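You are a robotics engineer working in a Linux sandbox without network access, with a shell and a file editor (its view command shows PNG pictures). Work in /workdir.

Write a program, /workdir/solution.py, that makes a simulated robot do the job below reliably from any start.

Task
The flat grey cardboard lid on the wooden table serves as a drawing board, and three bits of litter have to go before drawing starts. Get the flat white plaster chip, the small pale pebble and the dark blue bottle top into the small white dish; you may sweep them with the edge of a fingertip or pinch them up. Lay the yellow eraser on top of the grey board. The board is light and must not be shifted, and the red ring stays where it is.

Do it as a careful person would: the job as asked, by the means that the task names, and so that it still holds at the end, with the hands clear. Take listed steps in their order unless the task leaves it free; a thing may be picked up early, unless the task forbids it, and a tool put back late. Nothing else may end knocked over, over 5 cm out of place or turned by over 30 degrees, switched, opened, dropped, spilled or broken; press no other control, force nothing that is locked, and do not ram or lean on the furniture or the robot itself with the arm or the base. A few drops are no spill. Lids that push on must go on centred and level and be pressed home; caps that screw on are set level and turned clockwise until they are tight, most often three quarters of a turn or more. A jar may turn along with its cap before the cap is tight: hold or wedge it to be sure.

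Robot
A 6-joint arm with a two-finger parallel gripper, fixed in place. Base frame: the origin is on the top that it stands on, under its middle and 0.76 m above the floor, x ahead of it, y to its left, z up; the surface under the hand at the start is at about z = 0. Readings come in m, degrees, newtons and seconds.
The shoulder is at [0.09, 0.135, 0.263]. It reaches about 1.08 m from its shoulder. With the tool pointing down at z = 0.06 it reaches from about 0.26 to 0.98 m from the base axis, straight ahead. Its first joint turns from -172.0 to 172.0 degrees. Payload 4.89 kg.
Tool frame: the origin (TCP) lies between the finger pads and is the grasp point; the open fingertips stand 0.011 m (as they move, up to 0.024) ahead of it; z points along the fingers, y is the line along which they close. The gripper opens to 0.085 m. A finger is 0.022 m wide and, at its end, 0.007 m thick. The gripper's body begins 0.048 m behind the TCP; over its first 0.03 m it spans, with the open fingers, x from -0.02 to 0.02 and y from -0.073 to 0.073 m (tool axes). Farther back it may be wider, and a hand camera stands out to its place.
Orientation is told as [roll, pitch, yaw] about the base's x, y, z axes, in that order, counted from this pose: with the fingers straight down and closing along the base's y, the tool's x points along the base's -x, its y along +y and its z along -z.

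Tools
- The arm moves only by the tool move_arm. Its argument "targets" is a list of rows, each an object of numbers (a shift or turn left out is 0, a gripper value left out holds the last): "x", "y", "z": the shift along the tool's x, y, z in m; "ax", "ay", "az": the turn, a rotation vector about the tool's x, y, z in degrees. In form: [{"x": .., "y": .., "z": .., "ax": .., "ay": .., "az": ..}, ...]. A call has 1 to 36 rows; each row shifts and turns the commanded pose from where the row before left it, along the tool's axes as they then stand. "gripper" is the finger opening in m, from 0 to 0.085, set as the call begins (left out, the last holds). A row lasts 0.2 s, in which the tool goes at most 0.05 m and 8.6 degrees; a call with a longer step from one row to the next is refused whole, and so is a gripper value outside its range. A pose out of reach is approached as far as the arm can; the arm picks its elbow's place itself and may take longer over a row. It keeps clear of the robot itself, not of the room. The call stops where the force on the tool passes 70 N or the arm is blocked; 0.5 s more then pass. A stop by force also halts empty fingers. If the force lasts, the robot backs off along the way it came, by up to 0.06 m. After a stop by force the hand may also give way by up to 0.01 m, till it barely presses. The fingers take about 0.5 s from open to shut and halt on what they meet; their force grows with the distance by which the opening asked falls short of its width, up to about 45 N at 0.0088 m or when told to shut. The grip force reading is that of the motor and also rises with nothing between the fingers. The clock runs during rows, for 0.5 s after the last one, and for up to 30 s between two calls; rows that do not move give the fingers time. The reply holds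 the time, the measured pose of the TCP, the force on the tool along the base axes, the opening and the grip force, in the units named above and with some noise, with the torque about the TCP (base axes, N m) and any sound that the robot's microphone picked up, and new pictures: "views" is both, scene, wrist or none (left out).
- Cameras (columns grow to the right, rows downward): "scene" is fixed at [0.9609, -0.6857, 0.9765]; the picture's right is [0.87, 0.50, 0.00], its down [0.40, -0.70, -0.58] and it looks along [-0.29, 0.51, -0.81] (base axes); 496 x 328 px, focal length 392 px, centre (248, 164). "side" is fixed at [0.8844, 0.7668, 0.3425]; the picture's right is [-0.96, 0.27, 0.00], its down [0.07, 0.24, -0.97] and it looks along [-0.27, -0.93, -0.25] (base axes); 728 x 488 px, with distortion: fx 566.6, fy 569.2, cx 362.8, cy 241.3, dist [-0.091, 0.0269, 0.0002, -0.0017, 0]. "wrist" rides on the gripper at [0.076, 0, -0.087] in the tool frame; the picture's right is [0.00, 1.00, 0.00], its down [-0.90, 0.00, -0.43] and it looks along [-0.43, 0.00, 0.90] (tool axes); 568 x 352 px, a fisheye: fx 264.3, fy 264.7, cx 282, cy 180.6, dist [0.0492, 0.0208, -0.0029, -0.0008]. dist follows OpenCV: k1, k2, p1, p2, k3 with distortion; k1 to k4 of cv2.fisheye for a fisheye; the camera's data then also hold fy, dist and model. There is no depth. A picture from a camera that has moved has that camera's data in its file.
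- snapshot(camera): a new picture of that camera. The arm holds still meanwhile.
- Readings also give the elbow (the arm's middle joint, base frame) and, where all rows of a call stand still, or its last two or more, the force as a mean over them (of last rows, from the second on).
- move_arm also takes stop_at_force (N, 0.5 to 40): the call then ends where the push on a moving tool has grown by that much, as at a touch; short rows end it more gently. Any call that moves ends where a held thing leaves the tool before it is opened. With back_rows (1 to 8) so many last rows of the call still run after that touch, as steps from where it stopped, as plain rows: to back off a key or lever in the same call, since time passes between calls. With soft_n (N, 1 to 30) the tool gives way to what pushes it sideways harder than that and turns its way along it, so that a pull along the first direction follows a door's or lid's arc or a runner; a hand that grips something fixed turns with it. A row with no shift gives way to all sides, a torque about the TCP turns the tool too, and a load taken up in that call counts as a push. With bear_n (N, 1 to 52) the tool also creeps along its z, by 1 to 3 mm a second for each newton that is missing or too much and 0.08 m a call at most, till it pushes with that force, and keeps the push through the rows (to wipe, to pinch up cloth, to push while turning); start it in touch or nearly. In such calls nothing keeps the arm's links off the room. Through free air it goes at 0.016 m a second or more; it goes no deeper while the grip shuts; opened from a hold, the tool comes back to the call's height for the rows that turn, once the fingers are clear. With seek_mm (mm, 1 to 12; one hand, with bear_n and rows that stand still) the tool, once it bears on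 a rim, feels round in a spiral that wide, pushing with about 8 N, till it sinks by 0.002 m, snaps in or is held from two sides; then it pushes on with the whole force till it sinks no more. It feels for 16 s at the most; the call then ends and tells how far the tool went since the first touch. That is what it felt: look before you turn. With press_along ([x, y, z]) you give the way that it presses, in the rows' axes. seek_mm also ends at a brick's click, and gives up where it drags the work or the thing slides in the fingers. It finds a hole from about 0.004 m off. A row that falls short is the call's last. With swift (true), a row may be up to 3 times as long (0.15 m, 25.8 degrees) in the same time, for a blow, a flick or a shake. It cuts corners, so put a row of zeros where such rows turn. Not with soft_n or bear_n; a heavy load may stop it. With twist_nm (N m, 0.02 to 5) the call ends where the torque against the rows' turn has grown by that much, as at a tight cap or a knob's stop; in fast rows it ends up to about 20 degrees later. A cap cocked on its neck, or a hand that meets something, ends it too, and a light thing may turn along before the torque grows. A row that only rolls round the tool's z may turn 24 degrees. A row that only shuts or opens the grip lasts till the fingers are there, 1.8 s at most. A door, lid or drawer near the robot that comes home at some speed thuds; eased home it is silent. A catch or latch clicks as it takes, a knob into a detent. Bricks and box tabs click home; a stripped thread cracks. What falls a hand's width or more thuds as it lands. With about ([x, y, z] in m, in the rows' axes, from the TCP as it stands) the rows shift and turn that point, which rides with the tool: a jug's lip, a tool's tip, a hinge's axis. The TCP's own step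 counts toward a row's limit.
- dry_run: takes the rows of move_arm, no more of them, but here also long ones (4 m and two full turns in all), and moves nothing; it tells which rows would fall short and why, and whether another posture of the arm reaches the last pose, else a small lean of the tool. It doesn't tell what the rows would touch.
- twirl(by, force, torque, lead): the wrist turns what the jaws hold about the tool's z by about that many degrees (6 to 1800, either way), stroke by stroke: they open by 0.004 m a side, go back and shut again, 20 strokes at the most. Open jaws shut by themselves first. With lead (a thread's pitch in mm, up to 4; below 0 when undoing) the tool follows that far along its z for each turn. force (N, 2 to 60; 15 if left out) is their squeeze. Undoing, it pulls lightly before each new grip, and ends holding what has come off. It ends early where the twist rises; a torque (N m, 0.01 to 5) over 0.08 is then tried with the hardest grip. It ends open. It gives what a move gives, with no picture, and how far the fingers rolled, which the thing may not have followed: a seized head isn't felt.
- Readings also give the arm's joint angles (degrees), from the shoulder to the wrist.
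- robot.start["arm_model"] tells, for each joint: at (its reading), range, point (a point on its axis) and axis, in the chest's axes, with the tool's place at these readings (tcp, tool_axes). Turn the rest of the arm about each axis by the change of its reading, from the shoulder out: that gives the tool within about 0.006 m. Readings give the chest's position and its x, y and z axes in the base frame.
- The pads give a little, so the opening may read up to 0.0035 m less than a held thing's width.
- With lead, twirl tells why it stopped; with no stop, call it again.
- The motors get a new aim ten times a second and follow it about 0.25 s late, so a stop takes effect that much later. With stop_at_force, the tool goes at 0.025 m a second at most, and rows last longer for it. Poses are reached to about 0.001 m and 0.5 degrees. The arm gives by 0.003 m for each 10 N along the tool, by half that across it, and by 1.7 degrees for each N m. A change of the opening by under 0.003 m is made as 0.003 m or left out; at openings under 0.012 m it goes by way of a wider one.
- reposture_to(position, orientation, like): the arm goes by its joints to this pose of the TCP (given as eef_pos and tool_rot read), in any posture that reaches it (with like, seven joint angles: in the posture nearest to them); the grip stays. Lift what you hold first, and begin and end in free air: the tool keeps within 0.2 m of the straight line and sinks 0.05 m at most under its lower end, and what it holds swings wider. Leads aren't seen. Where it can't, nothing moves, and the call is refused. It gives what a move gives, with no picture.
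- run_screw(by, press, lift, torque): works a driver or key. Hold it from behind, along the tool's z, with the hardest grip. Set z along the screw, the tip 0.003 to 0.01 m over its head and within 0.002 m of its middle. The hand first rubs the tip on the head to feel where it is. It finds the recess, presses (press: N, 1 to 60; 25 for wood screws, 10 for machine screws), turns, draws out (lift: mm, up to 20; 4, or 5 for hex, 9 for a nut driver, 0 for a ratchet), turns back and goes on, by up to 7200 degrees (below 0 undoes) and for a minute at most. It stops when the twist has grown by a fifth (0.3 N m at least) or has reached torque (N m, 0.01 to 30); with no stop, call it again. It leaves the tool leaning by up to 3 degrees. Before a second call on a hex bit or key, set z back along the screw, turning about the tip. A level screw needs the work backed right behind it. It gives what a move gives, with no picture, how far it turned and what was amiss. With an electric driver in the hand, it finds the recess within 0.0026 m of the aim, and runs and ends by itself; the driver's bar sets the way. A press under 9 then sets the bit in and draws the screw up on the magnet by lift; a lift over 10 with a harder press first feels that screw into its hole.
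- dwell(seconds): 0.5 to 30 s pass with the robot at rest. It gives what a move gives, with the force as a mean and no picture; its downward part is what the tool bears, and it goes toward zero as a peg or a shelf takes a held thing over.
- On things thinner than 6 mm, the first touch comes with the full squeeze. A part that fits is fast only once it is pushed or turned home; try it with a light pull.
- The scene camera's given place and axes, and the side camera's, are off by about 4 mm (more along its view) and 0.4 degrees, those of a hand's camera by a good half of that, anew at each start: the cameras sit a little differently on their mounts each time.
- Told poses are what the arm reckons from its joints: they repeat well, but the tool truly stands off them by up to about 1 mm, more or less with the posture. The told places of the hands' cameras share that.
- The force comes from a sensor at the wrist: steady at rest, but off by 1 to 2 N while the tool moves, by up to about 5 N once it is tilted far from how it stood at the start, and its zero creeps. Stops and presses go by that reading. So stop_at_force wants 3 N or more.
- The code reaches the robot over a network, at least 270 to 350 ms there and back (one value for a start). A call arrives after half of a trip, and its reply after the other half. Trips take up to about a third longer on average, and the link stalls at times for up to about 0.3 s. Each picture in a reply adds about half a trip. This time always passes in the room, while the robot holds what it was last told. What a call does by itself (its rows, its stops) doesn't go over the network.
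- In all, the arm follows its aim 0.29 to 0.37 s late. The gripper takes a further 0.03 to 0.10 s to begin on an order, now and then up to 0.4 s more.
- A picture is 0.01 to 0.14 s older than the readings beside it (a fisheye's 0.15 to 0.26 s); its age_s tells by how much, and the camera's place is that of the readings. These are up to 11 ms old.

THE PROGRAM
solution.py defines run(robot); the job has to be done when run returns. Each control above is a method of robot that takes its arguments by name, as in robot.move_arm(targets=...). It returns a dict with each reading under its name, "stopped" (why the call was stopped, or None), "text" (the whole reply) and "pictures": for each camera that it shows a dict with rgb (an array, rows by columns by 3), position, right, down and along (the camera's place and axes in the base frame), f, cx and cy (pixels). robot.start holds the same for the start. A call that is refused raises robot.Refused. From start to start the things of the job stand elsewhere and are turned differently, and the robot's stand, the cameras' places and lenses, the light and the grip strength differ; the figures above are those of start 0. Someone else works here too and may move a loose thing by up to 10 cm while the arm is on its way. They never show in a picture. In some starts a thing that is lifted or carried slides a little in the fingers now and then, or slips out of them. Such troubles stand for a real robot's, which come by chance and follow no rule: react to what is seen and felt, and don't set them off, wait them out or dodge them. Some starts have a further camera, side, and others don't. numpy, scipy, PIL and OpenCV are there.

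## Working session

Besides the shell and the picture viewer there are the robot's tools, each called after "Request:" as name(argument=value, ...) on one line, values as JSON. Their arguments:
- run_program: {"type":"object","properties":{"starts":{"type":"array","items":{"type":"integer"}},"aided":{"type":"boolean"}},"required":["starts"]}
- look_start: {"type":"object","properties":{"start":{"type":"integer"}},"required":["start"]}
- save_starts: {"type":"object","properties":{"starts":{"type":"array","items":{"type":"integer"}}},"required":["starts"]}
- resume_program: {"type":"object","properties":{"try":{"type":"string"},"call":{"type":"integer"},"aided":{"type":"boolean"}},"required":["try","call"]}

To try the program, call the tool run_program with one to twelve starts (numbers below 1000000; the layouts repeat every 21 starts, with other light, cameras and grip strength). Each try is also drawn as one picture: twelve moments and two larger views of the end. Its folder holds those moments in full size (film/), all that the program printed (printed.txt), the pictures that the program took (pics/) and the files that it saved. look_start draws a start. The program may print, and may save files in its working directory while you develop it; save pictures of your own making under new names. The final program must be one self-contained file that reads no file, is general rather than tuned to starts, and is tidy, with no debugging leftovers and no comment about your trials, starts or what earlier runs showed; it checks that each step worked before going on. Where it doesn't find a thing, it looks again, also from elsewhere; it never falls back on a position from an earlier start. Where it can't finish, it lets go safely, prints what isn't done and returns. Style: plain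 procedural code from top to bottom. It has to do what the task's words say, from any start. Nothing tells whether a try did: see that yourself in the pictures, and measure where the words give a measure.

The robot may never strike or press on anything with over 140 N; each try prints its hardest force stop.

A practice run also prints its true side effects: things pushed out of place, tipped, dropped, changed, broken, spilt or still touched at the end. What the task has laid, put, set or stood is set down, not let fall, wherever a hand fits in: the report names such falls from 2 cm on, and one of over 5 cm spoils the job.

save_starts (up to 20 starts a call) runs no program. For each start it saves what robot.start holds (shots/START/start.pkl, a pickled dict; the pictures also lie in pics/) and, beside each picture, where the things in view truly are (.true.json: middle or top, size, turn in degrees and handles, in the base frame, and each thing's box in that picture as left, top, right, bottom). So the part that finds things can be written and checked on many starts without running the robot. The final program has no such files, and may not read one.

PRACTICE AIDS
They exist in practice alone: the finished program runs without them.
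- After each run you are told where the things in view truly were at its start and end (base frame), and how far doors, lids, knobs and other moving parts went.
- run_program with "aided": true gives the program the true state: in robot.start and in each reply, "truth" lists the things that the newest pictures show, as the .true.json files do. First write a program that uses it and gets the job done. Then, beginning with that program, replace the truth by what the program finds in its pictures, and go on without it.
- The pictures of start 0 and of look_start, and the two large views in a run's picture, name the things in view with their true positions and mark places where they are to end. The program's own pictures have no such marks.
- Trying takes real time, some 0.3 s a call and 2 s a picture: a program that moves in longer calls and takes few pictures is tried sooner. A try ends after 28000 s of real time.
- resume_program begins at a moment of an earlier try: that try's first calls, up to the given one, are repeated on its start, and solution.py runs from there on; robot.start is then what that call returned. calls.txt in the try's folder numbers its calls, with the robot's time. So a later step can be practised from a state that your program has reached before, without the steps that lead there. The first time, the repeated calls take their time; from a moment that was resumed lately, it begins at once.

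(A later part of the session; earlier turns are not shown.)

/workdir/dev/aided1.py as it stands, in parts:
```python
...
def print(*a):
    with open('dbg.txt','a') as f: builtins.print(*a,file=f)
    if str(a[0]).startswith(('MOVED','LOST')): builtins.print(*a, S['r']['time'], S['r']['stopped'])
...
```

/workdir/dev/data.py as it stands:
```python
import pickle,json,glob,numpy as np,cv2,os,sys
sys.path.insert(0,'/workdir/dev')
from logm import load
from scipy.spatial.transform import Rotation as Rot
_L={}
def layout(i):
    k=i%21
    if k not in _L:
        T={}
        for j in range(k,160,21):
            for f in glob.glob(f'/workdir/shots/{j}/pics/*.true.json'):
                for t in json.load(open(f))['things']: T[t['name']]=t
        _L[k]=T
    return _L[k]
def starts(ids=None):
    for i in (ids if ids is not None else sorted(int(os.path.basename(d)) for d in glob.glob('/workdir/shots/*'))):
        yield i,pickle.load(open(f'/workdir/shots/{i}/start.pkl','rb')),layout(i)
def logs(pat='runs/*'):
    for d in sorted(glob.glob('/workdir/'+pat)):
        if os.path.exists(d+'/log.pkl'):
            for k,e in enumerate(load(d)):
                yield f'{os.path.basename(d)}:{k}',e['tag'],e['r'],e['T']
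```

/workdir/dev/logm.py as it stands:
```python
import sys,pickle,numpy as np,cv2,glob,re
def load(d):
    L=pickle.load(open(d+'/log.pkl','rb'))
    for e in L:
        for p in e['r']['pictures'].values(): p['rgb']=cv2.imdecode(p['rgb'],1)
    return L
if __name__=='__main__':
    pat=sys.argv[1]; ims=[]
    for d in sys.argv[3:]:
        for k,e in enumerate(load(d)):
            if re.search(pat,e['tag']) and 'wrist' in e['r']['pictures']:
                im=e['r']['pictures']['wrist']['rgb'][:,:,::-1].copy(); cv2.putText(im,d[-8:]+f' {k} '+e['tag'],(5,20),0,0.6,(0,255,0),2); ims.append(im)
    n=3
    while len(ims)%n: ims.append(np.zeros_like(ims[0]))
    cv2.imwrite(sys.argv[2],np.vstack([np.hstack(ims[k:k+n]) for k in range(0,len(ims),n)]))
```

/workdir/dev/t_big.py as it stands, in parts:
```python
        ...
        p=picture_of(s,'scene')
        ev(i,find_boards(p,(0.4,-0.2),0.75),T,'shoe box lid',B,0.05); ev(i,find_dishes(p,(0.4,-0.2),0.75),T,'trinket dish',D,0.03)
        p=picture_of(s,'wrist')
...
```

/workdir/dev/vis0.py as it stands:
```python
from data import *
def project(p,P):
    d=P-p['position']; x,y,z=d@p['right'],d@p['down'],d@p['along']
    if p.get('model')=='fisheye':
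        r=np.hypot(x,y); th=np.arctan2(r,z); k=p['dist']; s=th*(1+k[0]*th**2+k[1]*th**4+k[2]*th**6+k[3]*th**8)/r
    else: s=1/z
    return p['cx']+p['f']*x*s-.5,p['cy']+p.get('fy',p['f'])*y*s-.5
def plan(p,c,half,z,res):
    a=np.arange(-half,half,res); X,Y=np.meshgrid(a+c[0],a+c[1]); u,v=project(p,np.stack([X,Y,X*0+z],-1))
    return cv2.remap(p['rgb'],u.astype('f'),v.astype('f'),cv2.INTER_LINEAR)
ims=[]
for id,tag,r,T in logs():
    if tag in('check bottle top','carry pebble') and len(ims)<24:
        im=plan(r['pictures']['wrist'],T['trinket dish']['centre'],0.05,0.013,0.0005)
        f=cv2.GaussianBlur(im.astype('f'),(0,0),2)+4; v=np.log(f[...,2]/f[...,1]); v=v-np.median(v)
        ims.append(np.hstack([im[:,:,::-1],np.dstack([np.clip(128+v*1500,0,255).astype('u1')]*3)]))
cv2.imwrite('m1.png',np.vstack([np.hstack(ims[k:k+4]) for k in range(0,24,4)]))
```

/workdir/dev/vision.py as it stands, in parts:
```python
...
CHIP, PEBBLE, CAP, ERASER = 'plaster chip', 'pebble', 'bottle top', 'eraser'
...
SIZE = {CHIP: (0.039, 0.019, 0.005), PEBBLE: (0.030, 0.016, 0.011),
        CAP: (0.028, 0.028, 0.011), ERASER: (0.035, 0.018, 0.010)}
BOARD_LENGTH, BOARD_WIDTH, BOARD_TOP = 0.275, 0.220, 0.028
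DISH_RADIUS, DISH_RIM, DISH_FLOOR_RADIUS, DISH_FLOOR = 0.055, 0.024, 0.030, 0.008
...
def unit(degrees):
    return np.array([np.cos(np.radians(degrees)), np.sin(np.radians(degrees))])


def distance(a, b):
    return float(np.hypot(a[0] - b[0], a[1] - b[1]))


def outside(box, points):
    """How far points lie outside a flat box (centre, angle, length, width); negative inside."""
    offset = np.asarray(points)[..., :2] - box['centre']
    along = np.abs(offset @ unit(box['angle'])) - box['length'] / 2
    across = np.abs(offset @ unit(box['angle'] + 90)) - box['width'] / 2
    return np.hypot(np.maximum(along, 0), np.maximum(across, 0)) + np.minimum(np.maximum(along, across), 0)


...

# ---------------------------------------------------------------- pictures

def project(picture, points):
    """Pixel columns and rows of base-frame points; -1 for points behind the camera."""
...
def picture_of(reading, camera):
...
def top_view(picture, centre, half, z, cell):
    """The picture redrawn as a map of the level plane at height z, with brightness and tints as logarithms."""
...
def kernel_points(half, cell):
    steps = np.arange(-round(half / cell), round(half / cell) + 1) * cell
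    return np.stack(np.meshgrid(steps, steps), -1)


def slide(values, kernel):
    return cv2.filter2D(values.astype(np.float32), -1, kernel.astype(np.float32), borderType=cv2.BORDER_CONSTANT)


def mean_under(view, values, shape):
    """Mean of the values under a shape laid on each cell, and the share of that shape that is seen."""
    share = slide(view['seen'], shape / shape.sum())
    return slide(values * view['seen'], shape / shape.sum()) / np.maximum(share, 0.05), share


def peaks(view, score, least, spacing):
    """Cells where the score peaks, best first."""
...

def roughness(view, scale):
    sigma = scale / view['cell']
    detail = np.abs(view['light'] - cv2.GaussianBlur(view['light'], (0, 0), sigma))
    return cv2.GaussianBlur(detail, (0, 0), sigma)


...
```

View /workdir/dev/m1.png

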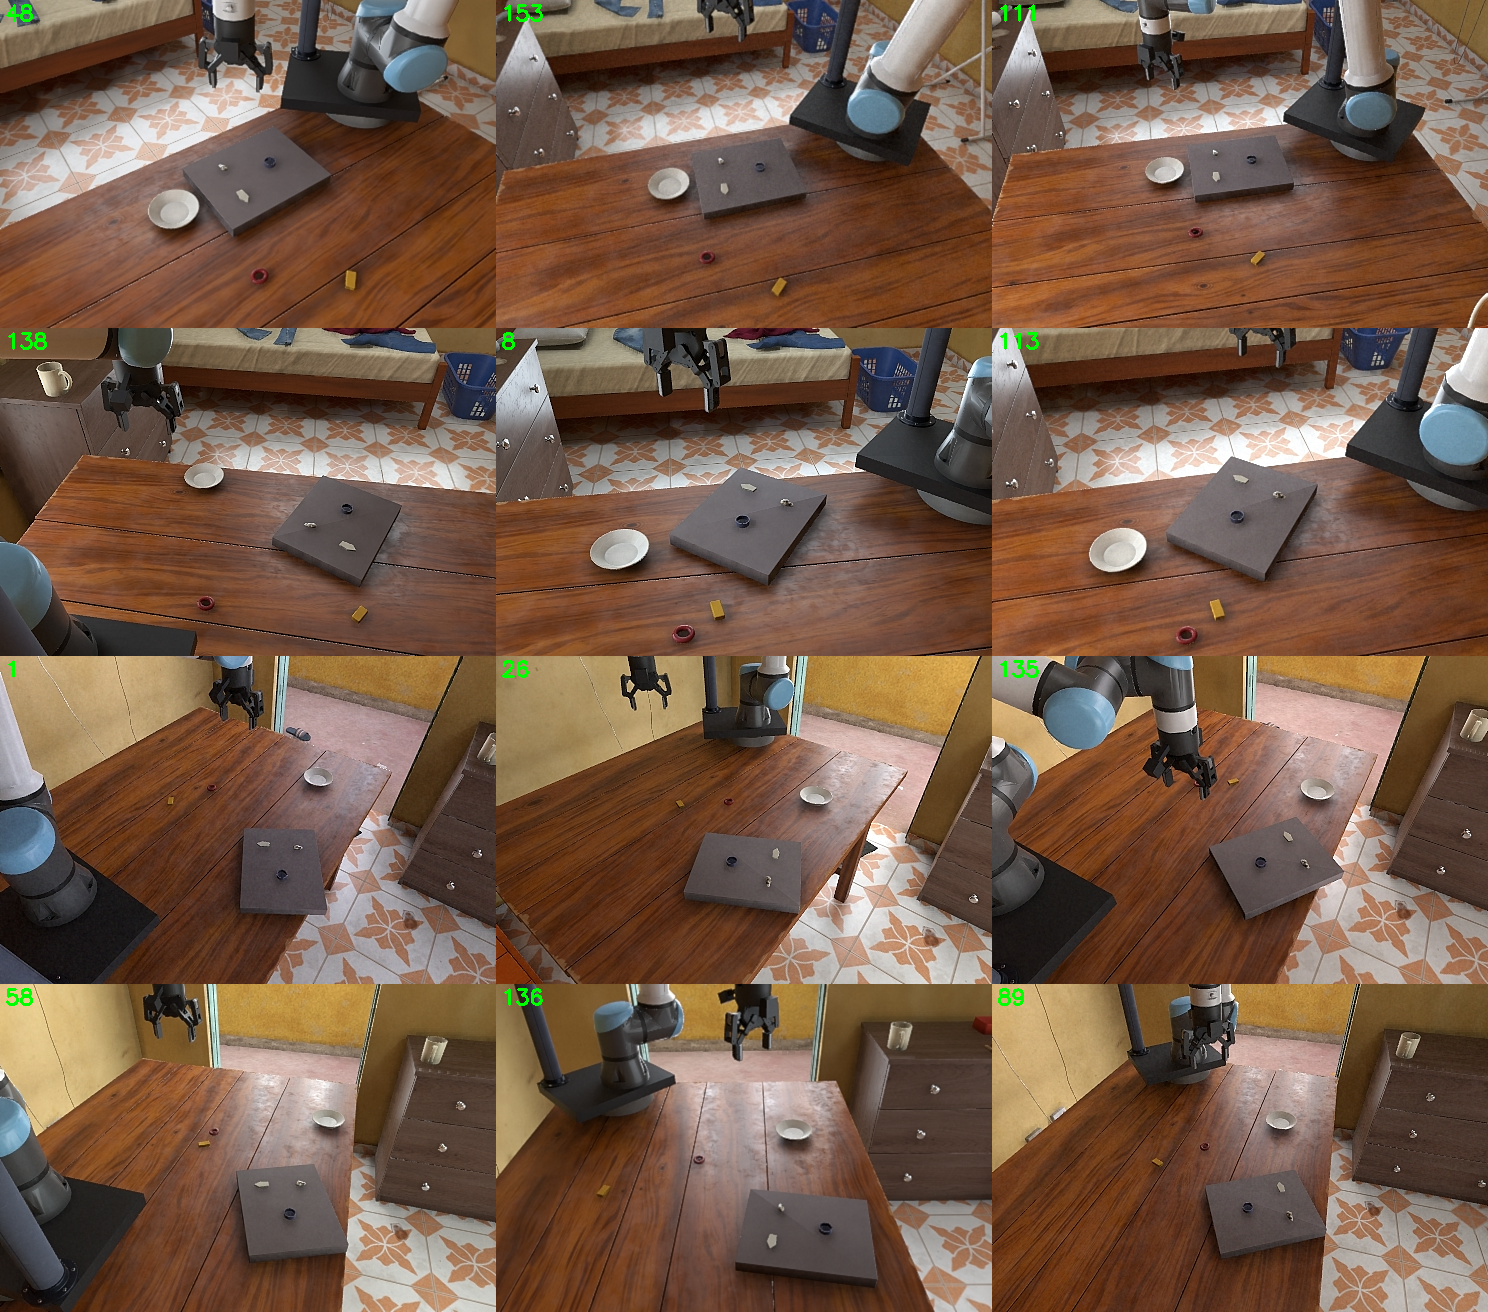

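```bash
cd /workdir/dev; python3 - <<'E'
s=open('vision.py').read()
i=s.index('def roughness')
s=s[:i]+'''def edge_directions(view, values):
    """Which way the values rise at each cell, as a vector whose length nears 1 at a clear edge."""
    smooth = cv2.GaussianBlur(values, (0, 0), max(0.0015 / view['cell'], 0.7))
    slope_y, slope_x = np.gradient(smooth, view['cell'])
    strength = np.hypot(slope_x, slope_y) + 10
    return slope_x / strength, slope_y / strength


def unevenness(view, values, shape):
    mean, _ = mean_under(view, values, shape)
    square, _ = mean_under(view, values ** 2, shape)
    return np.sqrt(np.maximum(square - mean ** 2, 0))


def match_board(picture, centre, half, cell, angles):
    view = top_view(picture, centre, half, BOARD_TOP, cell)
    grey = np.exp(-((view['red'] - 0.11) / 0.14) ** 4 - (view['blue'] / 0.1) ** 4 - ((view['light'] - 4.55) / 0.65) ** 4)
    edges = [edge_directions(view, values) for values in (view['light'], 2 * view['red'])]
    points, scores = kernel_points(0.2, cell), []
    for angle in angles:
        gap = outside({'centre': 0, 'angle': angle, 'length': BOARD_LENGTH, 'width': BOARD_WIDTH}, points)
        face, share = mean_under(view, grey, gap < 0)
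        outline = 0
        for normal, reach in ((unit(angle), BOARD_LENGTH / 2), (unit(angle + 90), BOARD_WIDTH / 2)):
            crossing = np.max([np.abs(x * normal[0] + y * normal[1]) for x, y in edges], 0)
            sides = (np.abs(gap) < cell) & (np.abs(points @ normal) > reach - cell)
            outline += mean_under(view, crossing, sides)[0] / 2
        spread = unevenness(view, view['red'], gap < -0.012)
        scores.append(face * outline * np.minimum(share / 0.7, 1) / (1 + (spread / 0.05) ** 2))
    best, which = np.max(scores, 0), np.argmax(scores, 0)
    return [{'centre': view['xy'][cell], 'angle': angles[which[cell]], 'length': BOARD_LENGTH, 'width': BOARD_WIDTH,
             'score': float(best[cell])} for cell in peaks(view, best, 0.1, 0.2)]


def find_boards(picture, centre, half):
    """Even grey rectangles of the board's size, best first."""
    found = []
    for guess in match_board(picture, centre, half + 0.2, 0.008, np.arange(0, 180, 6)):
        found += match_board(picture, guess['centre'], 0.22, 0.003, guess['angle'] + np.arange(-6, 7, 1.5))[:1]
    return sorted(found, key=lambda board: -board['score'])


def find_dishes(picture, centre, half):
    """Even pale discs of the dish's size with a sharp rim, best first."""
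    cell = max(half / 250, 0.001)
    view = top_view(picture, centre, half + DISH_RADIUS, DISH_RIM, cell)
    rise_x, rise_y = edge_directions(view, view['light'] - 2 * view['red'])
    points = kernel_points(DISH_RADIUS + 0.006, cell)
    radius = np.linalg.norm(points, axis=-1) + 1e-9
    rim_scores = []
    for size in DISH_RADIUS * np.array([0.96, 1.0, 1.04]):
        rim = np.exp(-((radius - size) / cell) ** 2)
        rim /= rim.sum()
        inward = -(slide(rise_x * view['seen'], rim * points[..., 0] / radius)
                   + slide(rise_y * view['seen'], rim * points[..., 1] / radius))
        rim_scores.append(inward / np.maximum(slide(view['seen'], rim), 0.6))
    wall = (radius > DISH_FLOOR_RADIUS + 0.004) & (radius < DISH_RADIUS - 0.008)
    pale, _ = mean_under(view, (view['red'] < 0.3) & (view['blue'] > -0.35) & (view['light'] > 4.3), wall)
    score = np.max(rim_scores, 0) * pale ** 2 / (1 + (unevenness(view, view['red'], wall) / 0.06) ** 2)
    return [{'centre': view['xy'][cell], 'score': float(score[cell])} for cell in peaks(view, score, 0.15, 0.08)]
'''
open('vision.py','w').write(s)
E
python3 t_big.py
```

```text
359.902676820755
board 160 good [0.138 0.536 0.609 0.673] bad [0.166 0.271 0.328 0.425] err [0.007 0.012 0.021]
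    [(104, 0.14, 0), (10, 0.64, 0.43), (65, 0.66, 0.42), (1, 0.53, 0.24), (39, 0.65, 0.32), (137, 0.69, 0.36)]
dish 160 good [0.402 0.473 0.629 0.822] bad [0.489 0.616 0.682 0.732] err [0.007 0.012 0.024]
    [(1, 0.55, 0.73), (26, 0.52, 0.57), (104, 0.6, 0.63), (136, 0.4, 0.44), (58, 0.43, 0.41), (135, 0.47, 0.43)]
wboard 160 good [0.    0.    0.163 0.662] bad [0.    0.    0.175 0.229] err [0.004 0.015 0.037]
    [(66, 0, 0.23), (73, 0, 0.17), (13, 0, 0.14), (84, 0, 0.14), (5, 0, 0), (26, 0, 0)]
wdish 160 good [0.    0.    0.    0.503] bad [0.407 0.491 0.59  0.631] err [0.001 0.006 0.014]
    [(107, 0, 0.62), (37, 0, 0.6), (82, 0, 0.56), (124, 0, 0.53), (25, 0, 0.52), (18, 0, 0.52)]
close board 32 good [0.406 0.439 0.537 0.656] bad [0. 0. 0. 0.] err [0.003 0.006 0.007]
    [('010_start3:26', 0.41, 0), ('010_start0:26', 0.46, 0), ('010_start3:1', 0.46, 0), ('010_start0:1', 0.53, 0), ('011_start10:26', 0.58, 0), ('010_start5:26', 0.59, 0)]
close dish 63 good [0.628 0.636 0.678 0.82 ] bad [0.341 0.396 0.429 0.451] err [0.002 0.004 0.006]
    [('011_start13:20', 0.64, 0.34), ('011_start13:8', 0.64, 0.33), ('011_start14:2', 0.72, 0.4), ('011_start10:20', 0.73, 0.4), ('011_start13:14', 0.67, 0.33), ('011_start6:2', 0.81, 0.45)]
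carry dish 50 good [0.545 0.564 0.606 0.748] bad [0.287 0.414 0.508 0.51 ] err [0.002 0.005 0.007]
    [('011_start9:12', 0.55, 0.41), ('011_start15:12', 0.56, 0.41), ('011_start15:18', 0.59, 0.42), ('011_start9:18', 0.61, 0.39), ('011_start15:6', 0.66, 0.43), ('011_start7:18', 0.72, 0.49)]
```

```bash
cd /workdir/dev; cat > t_fp.py <<'E'
from data import *
from vision import *
from vis0 import plan
ims=[]
for i,s,T in starts(list(range(0,30))+[104,136]):
    for cam,c,h in(('scene',(0.4,-0.2),0.75),('wrist',s['eef_pos'],0.35)):
        p=picture_of(s,cam)
        for d in find_dishes(p,c,h):
            if distance(d['centre'],T['trinket dish']['centre'])>0.03 and d['score']>0.45:
                im=plan(p,d['centre'],0.09,0.024,0.0015)[:120,:120,::-1].copy(); cv2.circle(im,(60,60),37,(0,255,0)); cv2.putText(im,f"{i}{cam[0]} {d['score']:.2f}",(2,12),0,0.45,(255,0,0),1); ims.append(im); break
ims=ims[:36]
while len(ims)%9: ims.append(ims[0]*0)
cv2.imwrite('m1.png',np.vstack([np.hstack(ims[k:k+9]) for k in range(0,len(ims),9)]))
E
sed -i 's/^ims=\[\]/if __name__!="__main__": logs=lambda:[]\nims=[]/; s/^cv2.imwrite/if ims: cv2.imwrite/' vis0.py; python3 t_fp.py
```

```text
(no output)
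```

View /workdir/dev/m1.png

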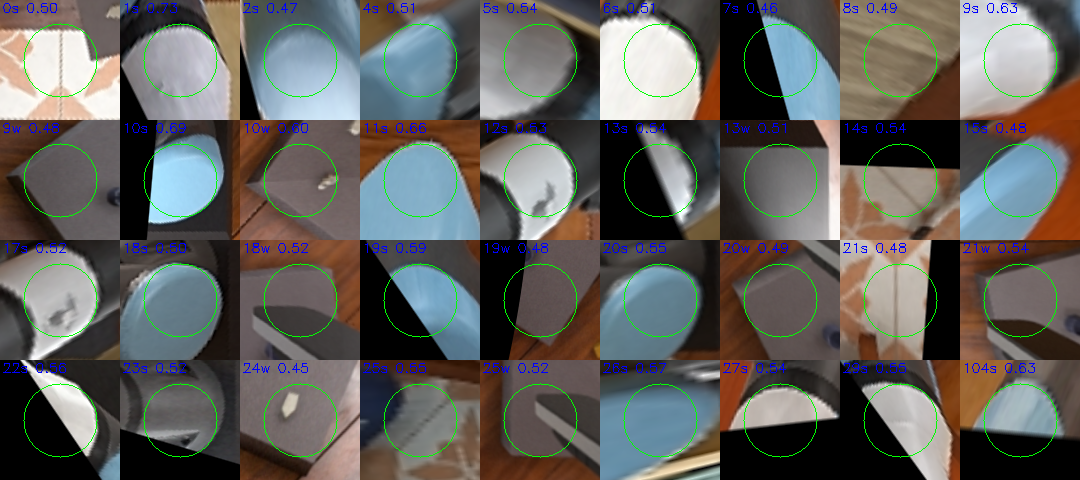

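```bash
cd /workdir/dev; python3 - <<'E'
s=open('vision.py').read()
i=s.index('def find_dishes')
s=s[:i]+'''def find_dishes(picture, centre, half):
    """Even white discs of the dish's size with a round rim, best first."""
    cell = max(half / 250, 0.001)
    view = top_view(picture, centre, half + DISH_RADIUS, DISH_RIM, cell)
    rise_x, rise_y = edge_directions(view, view['light'] - 2 * view['red'])
    strength = np.hypot(rise_x, rise_y) * view['seen']
    points = kernel_points(DISH_RADIUS + 0.006, cell)
    radius = np.linalg.norm(points, axis=-1)
    # Tripled angles reward only edges that face the middle closely.
    rising, inward = 3 * np.arctan2(rise_y, rise_x), 3 * np.arctan2(-points[..., 1], -points[..., 0])
    roundness = []
    for size in DISH_RADIUS * np.array([0.96, 1.0, 1.04]):
        rim = np.exp(-((radius - size) / cell) ** 2)
        rim /= rim.sum()
        facing = sum(slide(strength * wave(rising), rim * wave(inward)) for wave in (np.cos, np.sin))
        roundness.append(facing / np.maximum(slide(view['seen'], rim), 0.7))
    wall = (radius > DISH_FLOOR_RADIUS + 0.004) & (radius < DISH_RADIUS - 0.008)
    white = (np.abs(view['red'] - 0.1) < 0.18) & (np.abs(view['blue'] + 0.13) < 0.17) & (view['light'] > 4.4)
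    score = np.max(roundness, 0) * mean_under(view, white, wall)[0] ** 2
    score /= 1 + (unevenness(view, view['red'], wall) / 0.1) ** 2
    return [{'centre': view['xy'][cell], 'score': float(score[cell])} for cell in peaks(view, score, 0.15, 0.08)]


def disc(diameter, cell):
    return cv2.getStructuringElement(cv2.MORPH_ELLIPSE, (2 * max(round(diameter / cell / 2), 1) + 1,) * 2)


def at_height(picture, xy, z_from, z_to):
    """Where the line of sight through a point at one height meets another height."""
    eye = picture['position']
    return eye[:2] + (xy - eye[:2]) * (eye[2] - z_to) / (eye[2] - z_from)


def colour_masks(view):
    """Cells that may belong to pale litter, the bottle top, the eraser or the red ring."""
    red, blue, cell = view['red'], view['blue'], view['cell']
    shine = view['light'] + blue / 2
    raised = cv2.morphologyEx(shine, cv2.MORPH_TOPHAT, disc(0.03, cell))
    return {'pale': (raised > 0.3) & (red < 0.3) & (blue < 0.02) & (blue > -0.45) & (view['light'] > 4.5),
            CAP: (blue > 0.03 + 0.4 * np.maximum(red, 0.1)) & (view['light'] < 4.9),
            ERASER: (blue < -0.6) & (blue < -0.1 - 1.7 * red) & (view['light'] > 4.0),
            'ring': (red > 0.5) & (red + blue > 0.4)}


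def find_things(picture, centre, half, board):
    """Small things lying on the table or the board, each as a flat box with its kind and the height it lies at."""
    cell, plane = max(half / 400, 0.0007), 0.005
    view = top_view(picture, centre, half, plane, cell)
    things = []
    for kind, mask in colour_masks(view).items():
        mask = cv2.morphologyEx((mask & view['seen']).astype(np.uint8), cv2.MORPH_OPEN, disc(0.002, cell))
        mask = cv2.morphologyEx(mask, cv2.MORPH_CLOSE, disc(0.007, cell))
        for outline in cv2.findContours(mask, cv2.RETR_EXTERNAL, cv2.CHAIN_APPROX_SIMPLE)[0]:
            hull = cv2.convexHull(outline)
            if 0.00012 < cv2.contourArea(hull) * cell ** 2 < 0.002:
                things.append(measure(picture, view, plane, hull, kind, board))
    return things


def measure(picture, view, plane, hull, kind, board):
    cell = view['cell']
    left, top, columns, rows = cv2.boundingRect(hull)
    pad = round(0.02 / cell)
    window = np.s_[max(top - pad, 0):top + rows + pad, max(left - pad, 0):left + columns + pad]
    body = cv2.fillConvexPoly(np.zeros(view['seen'].shape, np.uint8), hull, 1)[window]
    seen, light, red, blue, xy = (view[key][window] for key in ('seen', 'light', 'red', 'blue', 'xy'))
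    gap = cv2.distanceTransform(1 - body, cv2.DIST_L2, 3) * cell
    core = cv2.erode(body, disc(0.005, cell)) > 0
    speckle = float(light[core].std()) if core.any() else 0.0
    if kind == 'pale':
        kind = PEBBLE if speckle > 0.1 else CHIP
    points = xy[body > 0]
    on_board = outside(board, at_height(picture, points.mean(0), plane, BOARD_TOP + 0.005)) < 0
    ground = BOARD_TOP if on_board else 0.0
    points = at_height(picture, points, plane, ground + {CHIP: 0.0045, ERASER: 0.006}.get(kind, 0.0055))
    long_axis = np.linalg.eigh(np.cov(points.T))[1][:, 1]
    angle = np.degrees(np.arctan2(long_axis[1], long_axis[0]))
    around = (gap > 0.005) & (gap < 0.018) & seen
    return {'kind': kind, 'centre': points.mean(0), 'angle': angle, 'ground': ground,
            'length': np.ptp(points @ unit(angle)), 'width': np.ptp(points @ unit(angle + 90)),
            'whole': bool(seen[gap < 0.003].all()), 'speckle': speckle,
            'ared': np.percentile(red[around], [25,50,75]) if around.any() else np.zeros(3), 'ablue': np.percentile(blue[around], [25,50,75]) if around.any() else np.zeros(3),
            'alight': np.percentile(light[around], [25,50,75]) if around.any() else np.zeros(3), 'col': np.array([np.median(a[body>0]) for a in (red,blue,light)])}
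'''
open('vision.py','w').write(s)
E
sed -i 's/ev(i,find_boards(p,(0.4,-0.2),0.75),T,.shoe box lid.,B,0.05); /B=[(0,0,0,0)];/; s/ev(i,find_boards(p,s\[.eef_pos.\],0.35),T,.shoe box lid.,WB,0.05); /WB=B;/' t_big.py; python3 t_big.py
cat > t_small.py <<'E'
from data import *
from vision import *
np.set_printoptions(precision=3,suppress=True,linewidth=220)
def boardof(T):
    t=T['shoe box lid']; return dict(centre=np.array(t['centre'][:2]),angle=t['yaw'],length=.275,width=.22)
G={};FP={}
def do(grp,id,p,c,h,T,want):
    th=find_things(p,c,h,boardof(T)); used=set()
    for n in want:
        if n not in T: continue
        t=T[n]; u,v=project(p,np.array(t['centre'],float)); 
        vis=20<u<p['rgb'].shape[1]-20 and 15<v<p['rgb'].shape[0]-15 and p['clear'][int(v)-12:int(v)+12,int(u)-12:int(u)+12].all() and np.abs(np.array(t['centre'][:2])-c[:2]).max()<h-.03
        m=[k for k,x in enumerate(th) if distance(x['centre'],t['centre'])<0.025]; used|=set(m)
        if not vis: continue
        m=[k for k in m if th[k]['kind']==n or {n,th[k]['kind']} in({CHIP,PEBBLE},{'ring','curtain ring'})]
        if not m: G.setdefault((grp,n),[]).append((id,None)); continue
        x=th[m[0]]; da=(x['angle']-t['yaw'])%180-90
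        G.setdefault((grp,n),[]).append((id,[1000*distance(x['centre'],t['centre']),abs(da),x['length']*1000,x['width']*1000,x['speckle']]))
    for k,x in enumerate(th):
        if k not in used and min(distance(x['centre'],t['centre']) for t in T.values() if t['size'][0]<.2)>0.06 and np.hypot(*x['centre'])<1.05: FP.setdefault((grp,x['kind']),[]).append((id,x))
ALL=[CHIP,PEBBLE,CAP,ERASER,'curtain ring']
def report():
    for k in sorted(G):
        a=np.array([x for _,x in G[k] if x]); miss=[i for i,x in G[k] if not x]
        if len(a): q=np.percentile(a,[0,5,50,95,100],axis=0); print(k,len(a),'miss',len(miss),miss[:4],'err',q[2:,0].round(1),'ang',q[2:,1].round(),'L',q[:,2].round(),'W',q[:,3].round(),'sp',q[:,4].round(2))
    print({k:len(v) for k,v in FP.items()})
    pickle.dump((G,FP),open('fp.pkl','wb'))
if __name__=='__main__':
    for i,s,T in starts():
        do('scene',i,picture_of(s,'scene'),np.array((0.4,-0.2)),0.75,T,ALL)
        do('wrist',i,picture_of(s,'wrist'),np.array(s['eef_pos']),0.35,T,ALL)
    for id,tag,r,T in logs():
        if 'wrist' not in r['pictures']: continue
        p=picture_of(r,'wrist'); c=np.array(r['eef_pos'])
        if tag=='board': do('board',id,p,c,0.25,T,ALL)
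        if tag=='check eraser': do('laid',id,p,c,0.2,T,[ERASER])
        if tag.startswith('look'):
            n=tag[5:-5]
            if distance(T[n]['centre'],T['trinket dish']['centre'])>0.06 and T[n]['centre'][2]<.04: do('look'+tag[-4:],id,p,c,0.16,T,[n])
    report()
E
python3 t_small.py
```

```text
83.66058015823364
board 1 good [0. 0. 0. 0.] bad [0. 0. 0. 0.] err [0. 0. 0.]
    [(0, 0, 0)]
dish 160 good [0.368 0.472 0.644 0.864] bad [0.271 0.383 0.495 0.591] err [0.006 0.012 0.024]
    [(55, 0.68, 0.57), (136, 0.37, 0.21), (135, 0.46, 0.24), (58, 0.44, 0.21), (89, 0.45, 0.18), (14, 0.59, 0.31)]
wboard 1 good [0. 0. 0. 0.] bad [0. 0. 0. 0.] err [0. 0. 0.]
    [(0, 0, 0)]
wdish 160 good [0.    0.    0.    0.446] bad [0.233 0.279 0.308 0.354] err [0.001 0.006 0.013]
    [(9, 0, 0.31), (119, 0, 0.31), (127, 0, 0.31), (92, 0, 0.31), (148, 0, 0.3), (46, 0, 0.3)]
close board 32 good [0.406 0.439 0.537 0.656] bad [0. 0. 0. 0.] err [0.003 0.006 0.007]
    [('010_start3:26', 0.41, 0), ('010_start0:26', 0.46, 0), ('010_start3:1', 0.46, 0), ('010_start0:1', 0.53, 0), ('011_start10:26', 0.58, 0), ('010_start5:26', 0.59, 0)]
close dish 63 good [0.678 0.703 0.762 0.902] bad [0.221 0.279 0.296 0.301] err [0.002 0.004 0.006]
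    [('011_start13:2', 0.72, 0.29), ('011_start13:20', 0.68, 0.21), ('010_start19:8', 0.7, 0.23), ('011_start13:8', 0.71, 0.23), ('010_start19:20', 0.73, 0.24), ('011_start13:14', 0.71, 0.2)]
carry dish 50 good [0.629 0.634 0.674 0.807] bad [0.155 0.196 0.283 0.296] err [0.002 0.004 0.007]
    [('011_start7:18', 0.7, 0.28), ('011_start13:18', 0.63, 0.18), ('011_start9:18', 0.68, 0.21), ('011_start15:18', 0.66, 0.18), ('011_start9:12', 0.71, 0.21), ('010_start0:18', 0.67, 0.17)]Traceback (most recent call last):
  File "/workdir/dev/t_small.py", line 39, in <module>
    if distance(T[n]['centre'],T['trinket dish']['centre'])>0.06 and T[n]['centre'][2]<.04: do('look'+tag[-4:],id,p,c,0.16,T,[n])
                                                                                            ~~^^^^^^^^^^^^^^^^^^^^^^^^^^^^^^^^^^^
  File "/workdir/dev/t_small.py", line 20, in do
    if k not in used and min(distance(x['centre'],t['centre']) for t in T.values() if t['size'][0]<.2)>0.06 and np.hypot(*x['centre'])<1.05: FP.setdefault((grp,x['kind']),[]).append((id,x))
                         ~~~^^^^^^^^^^^^^^^^^^^^^^^^^^^^^^^^^^^^^^^^^^^^^^^^^^^^^^^^^^^^^^^^^^^^^^^^^^
  File "/workdir/dev/t_small.py", line 20, in <genexpr>
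    if k not in used and min(distance(x['centre'],t['centre']) for t in T.values() if t['size'][0]<.2)>0.06 and np.hypot(*x['centre'])<1.05: FP.setdefault((grp,x['kind']),[]).append((id,x))
                                                                                      ~^^^^^^^^
KeyError: 'size'
```

```bash
cd /workdir/dev; python3 - <<'E'
from data import *
n=0
for id,tag,r,T in logs():
    for t in T.values():
        if 'size' not in t and n<3: print(id,tag,t); n+=1
E
sed -i "s/if t\['size'\]\[0\]<.2/if t.get('size',[1])[0]<.2/" t_small.py; python3 t_small.py
```

```text
011_start10:22 look eraser 0.04 {'name': 'charging cable', 'centre': [0.018, -0.54, 0.077], 'corners': [[-0.28, -0.491, -0.375], [0.201, -0.584, 0.63], [0.21, -0.567, 0.609], [-0.28, -0.491, -0.375]], 'top_z': 0.63}
011_start10:23 lifted eraser {'name': 'charging cable', 'centre': [0.018, -0.54, 0.077], 'corners': [[-0.28, -0.491, -0.375], [0.201, -0.584, 0.63], [0.21, -0.567, 0.609], [-0.28, -0.491, -0.375]], 'top_z': 0.63}
011_start10:24 over eraser {'name': 'charging cable', 'centre': [0.018, -0.54, 0.077], 'corners': [[-0.28, -0.491, -0.375], [0.201, -0.584, 0.63], [0.21, -0.567, 0.609], [-0.28, -0.491, -0.375]], 'top_z': 0.63}
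('board', 'bottle top') 16 miss 0 [] err [2.3 5.1 6.1] ang [47. 79. 86.] L [27. 29. 32. 34. 35.] W [25. 27. 30. 32. 32.] sp [0.11 0.11 0.2  0.25 0.25]
('board', 'curtain ring') 1 miss 0 [] err [2.6 2.6 2.6] ang [60. 60. 60.] L [37. 37. 37. 37. 37.] W [34. 34. 34. 34. 34.] sp [0.35 0.35 0.35 0.35 0.35]
('board', 'eraser') 2 miss 0 [] err [1.8 2.5 2.6] ang [2. 2. 2.] L [38. 38. 43. 47. 48.] W [24. 24. 25. 27. 27.] sp [0.1  0.1  0.12 0.13 0.13]
('board', 'pebble') 16 miss 0 [] err [2.4 4.3 4.6] ang [12. 19. 24.] L [24. 24. 26. 29. 29.] W [11. 12. 15. 16. 16.] sp [0.15 0.16 0.21 0.34 0.37]
('board', 'plaster chip') 16 miss 0 [] err [2.8 4.9 7.2] ang [2. 3. 3.] L [36. 36. 37. 39. 39.] W [18. 18. 19. 21. 21.] sp [0.01 0.01 0.01 0.02 0.02]
('laid', 'eraser') 16 miss 0 [] err [2.3 4.2 4.5] ang [0. 1. 1.] L [35. 35. 36. 38. 38.] W [17. 17. 18. 19. 19.] sp [0.01 0.01 0.02 0.06 0.06]
('look0.04', 'bottle top') 16 miss 0 [] err [1.7 4.4 6.8] ang [55. 73. 79.] L [30. 30. 34. 36. 36.] W [27. 28. 29. 32. 32.] sp [0.27 0.28 0.4  0.53 0.58]
('look0.04', 'eraser') 17 miss 0 [] err [2.2 4.5 5.1] ang [0. 3. 4.] L [35. 35. 38. 46. 55.] W [18. 19. 20. 23. 27.] sp [0.01 0.01 0.04 0.13 0.34]
('look0.04', 'pebble') 16 miss 0 [] err [2.6 4.4 4.9] ang [10. 15. 18.] L [24. 25. 27. 31. 33.] W [12. 14. 15. 15. 16.] sp [0.25 0.26 0.33 0.4  0.43]
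('look0.04', 'plaster chip') 16 miss 0 [] err [2.4 5.  5.3] ang [1. 2. 2.] L [36. 37. 38. 40. 40.] W [18. 18. 19. 20. 20.] sp [0.01 0.01 0.01 0.02 0.02]
('look0.11', 'bottle top') 16 miss 0 [] err [2.4 5.4 6.5] ang [50. 70. 76.] L [29. 29. 32. 34. 35.] W [27. 28. 30. 32. 32.] sp [0.21 0.22 0.27 0.37 0.39]
('look0.11', 'eraser') 17 miss 0 [] err [2.7 5.2 5.3] ang [1. 3. 4.] L [36. 36. 38. 41. 44.] W [19. 19. 20. 23. 23.] sp [0.01 0.01 0.03 0.07 0.12]
('look0.11', 'pebble') 16 miss 0 [] err [2.6 5.  6.2] ang [10. 14. 16.] L [25. 25. 27. 30. 30.] W [14. 14. 15. 16. 16.] sp [0.21 0.21 0.31 0.36 0.39]
('look0.11', 'plaster chip') 16 miss 0 [] err [2.8 5.1 5.3] ang [1. 2. 2.] L [36. 37. 38. 39. 39.] W [18. 19. 19. 20. 20.] sp [0.01 0.01 0.01 0.01 0.02]
('scene', 'bottle top') 159 miss 1 [1] err [ 6.1 13.7 21.3] ang [51. 85. 89.] L [24. 28. 37. 46. 50.] W [19. 23. 29. 33. 35.] sp [0.07 0.13 0.21 0.33 0.48]
('scene', 'curtain ring') 151 miss 3 [75, 136, 149] err [ 6.8 15.1 21.8] ang [73. 89. 90.] L [15. 32. 37. 41. 42.] W [11. 25. 33. 35. 37.] sp [0.09 0.16 0.3  0.42 0.49]
('scene', 'eraser') 156 miss 4 [6, 24, 97, 112] err [ 6.7 16.8 23. ] ang [ 5. 27. 78.] L [30. 33. 42. 58. 67.] W [17. 18. 27. 40. 42.] sp [0.02 0.08 0.18 0.26 0.3 ]
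('scene', 'pebble') 105 miss 55 [0, 1, 2, 4] err [ 7.2 14.5 20. ] ang [12. 43. 69.] L [14. 15. 24. 31. 35.] W [ 7.  8. 11. 15. 16.] sp [0.04 0.07 0.11 0.2  0.31]
('scene', 'plaster chip') 160 miss 0 [] err [ 6.9 14.8 19.6] ang [ 2.  7. 11.] L [30. 33. 37. 41. 44.] W [15. 17. 20. 23. 24.] sp [0.02 0.03 0.05 0.08 0.1 ]
('wrist', 'bottle top') 71 miss 0 [] err [2.4 5.5 8.6] ang [41. 83. 88.] L [28. 30. 34. 40. 41.] W [20. 25. 30. 33. 34.] sp [0.14 0.15 0.21 0.45 0.54]
('wrist', 'curtain ring') 67 miss 0 [] err [ 3.1  7.8 20.6] ang [82. 89. 90.] L [22. 31. 37. 39. 41.] W [11. 26. 33. 34. 35.] sp [0.17 0.23 0.29 0.38 0.41]
('wrist', 'eraser') 56 miss 4 [21, 47, 110, 112] err [ 2.8  6.3 13.9] ang [ 2.  7. 13.] L [32. 35. 40. 49. 74.] W [18. 19. 23. 29. 30.] sp [0.03 0.05 0.12 0.21 0.28]
('wrist', 'pebble') 70 miss 4 [3, 79, 137, 144] err [ 3.4  8.4 10.3] ang [11. 59. 70.] L [14. 16. 25. 31. 33.] W [ 7.  8. 14. 16. 17.] sp [0.04 0.06 0.14 0.28 0.32]
('wrist', 'plaster chip') 73 miss 0 [] err [2.9 6.2 9.4] ang [2. 4. 5.] L [34. 35. 37. 40. 40.] W [16. 17. 20. 21. 23.] sp [0.01 0.01 0.02 0.04 0.05]
{('scene', 'plaster chip'): 1603, ('scene', 'pebble'): 641, ('scene', 'bottle top'): 166, ('wrist', 'plaster chip'): 598, ('scene', 'eraser'): 532, ('scene', 'ring'): 52, ('wrist', 'eraser'): 115, ('wrist', 'bottle top'): 5, ('wrist', 'pebble'): 144, ('board', 'plaster chip'): 47, ('board', 'pebble'): 11, ('look0.11', 'pebble'): 23, ('look0.11', 'plaster chip'): 51, ('look0.04', 'plaster chip'): 26, ('look0.04', 'pebble'): 26, ('laid', 'plaster chip'): 16, ('look0.11', 'eraser'): 11, ('laid', 'pebble'): 4, ('look0.04', 'eraser'): 5}
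```

```bash
cd /workdir/dev; cat > t_er.py <<'E'
from data import *
from vision import *
from vis0 import plan
G,FP=pickle.load(open('fp.pkl','rb'))
bad=[('look0.04',i) for i,x in G['look0.04',ERASER] if not x or x[2]>41]+[(c,i) for c in('wrist','scene') for i,x in G[c,ERASER] if not x or x[2]>(48 if c=='wrist' else 60)]
L={id:(r,T) for id,tag,r,T in logs() if id in [b[1] for b in bad]}
ims=[]
for c,i in bad[:20]:
    if c.startswith('look'): r,T=L[i]; p=picture_of(r,'wrist')
    else: _,s,T=next(starts([i])); p=picture_of(s,c)
    ce=T[ERASER]['centre']; v=top_view(p,ce,0.05,0.005,0.001); im=plan(p,ce,0.05,0.005,0.001)[:,:,::-1].copy()
    g=lambda a:np.dstack([np.clip(a,0,255).astype('u1')]*3)
    m=colour_masks(v)[ERASER]; y=v['light']-3*v['red']-0.6*v['blue']
    cv2.putText(im,f'{c[0]}{i}'[-9:],(2,12),0,0.4,(255,255,0))
    ims.append(np.hstack([im,g(m*255),g((0.8-v['red'])*400),g((y-3)*140)]))
while len(ims)%4: ims.append(ims[0]*0)
cv2.imwrite('m1.png',np.vstack([np.hstack(ims[k:k+4]) for k in range(0,len(ims),4)]))
np.set_printoptions(precision=2,suppress=True,linewidth=220)
for k in FP:
    if len(FP[k])>30 and k[1] in SIZE:
        Ln,W,_=SIZE[k[1]]; a=[x for _,x in FP[k] if .7*Ln<x['length']<1.6*Ln and .65*W<x['width']<1.9*W]
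        if a: print(k,len(FP[k]),len(a),'ared25/50',np.percentile([x['ared'][:2] for x in a],[50,90,100],axis=0).T.ravel(),'alight50',np.percentile([x['alight'][1] for x in a],[0,10,50]),'col',np.percentile([x['col'] for x in a],[10,50,90],axis=0).T.ravel())
E
python3 t_er.py
```

```text
('scene', 'plaster chip') 1603 542 ared25/50 [0.13 0.28 0.54 0.25 0.36 0.6 ] alight50 [3.39 4.08 4.61] col [ 0.02  0.08  0.16 -0.13 -0.07 -0.01  4.64  4.96  5.27]
('scene', 'pebble') 641 256 ared25/50 [0.21 0.31 0.43 0.25 0.38 0.71] alight50 [3.14 3.98 4.33] col [ 0.03  0.1   0.18 -0.18 -0.07 -0.01  4.64  4.83  5.2 ]
('scene', 'bottle top') 166 18 ared25/50 [0.05 0.09 0.12 0.09 0.13 0.15] alight50 [3.16 3.31 4.28] col [-0.12 -0.01  0.09  0.07  0.08  0.09  3.24  4.3   4.64]
('wrist', 'plaster chip') 598 127 ared25/50 [0.16 0.31 0.47 0.26 0.42 0.53] alight50 [3.97 4.31 4.77] col [ 0.03  0.07  0.19 -0.15 -0.06 -0.03  4.83  5.06  5.32]
('scene', 'eraser') 532 217 ared25/50 [0.59 0.66 0.92 0.62 0.69 0.93] alight50 [3.92 4.   4.15] col [ 0.29  0.62  0.7  -1.34 -1.19 -0.62  4.06  4.16  4.5 ]
('wrist', 'eraser') 115 42 ared25/50 [0.61 0.64 0.71 0.62 0.65 0.73] alight50 [3.89 4.06 4.25] col [ 0.58  0.64  0.67 -1.27 -1.2  -1.1   4.1   4.28  4.45]
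('wrist', 'pebble') 144 53 ared25/50 [0.2  0.27 0.31 0.28 0.33 0.4 ] alight50 [4.03 4.12 4.58] col [ 0.05  0.12  0.2  -0.19 -0.1  -0.05  4.69  4.88  5.12]
('board', 'plaster chip') 47 4 ared25/50 [0.13 0.25 0.3  0.27 0.33 0.34] alight50 [4.32 4.38 4.68] col [ 0.05  0.08  0.11 -0.08 -0.07 -0.05  4.95  5.22  5.45]
('look0.11', 'plaster chip') 51 12 ared25/50 [0.09 0.13 0.14 0.23 0.32 0.54] alight50 [4.32 4.58 4.96] col [ 0.01  0.04  0.06 -0.05 -0.03 -0.01  5.24  5.39  5.49]
```

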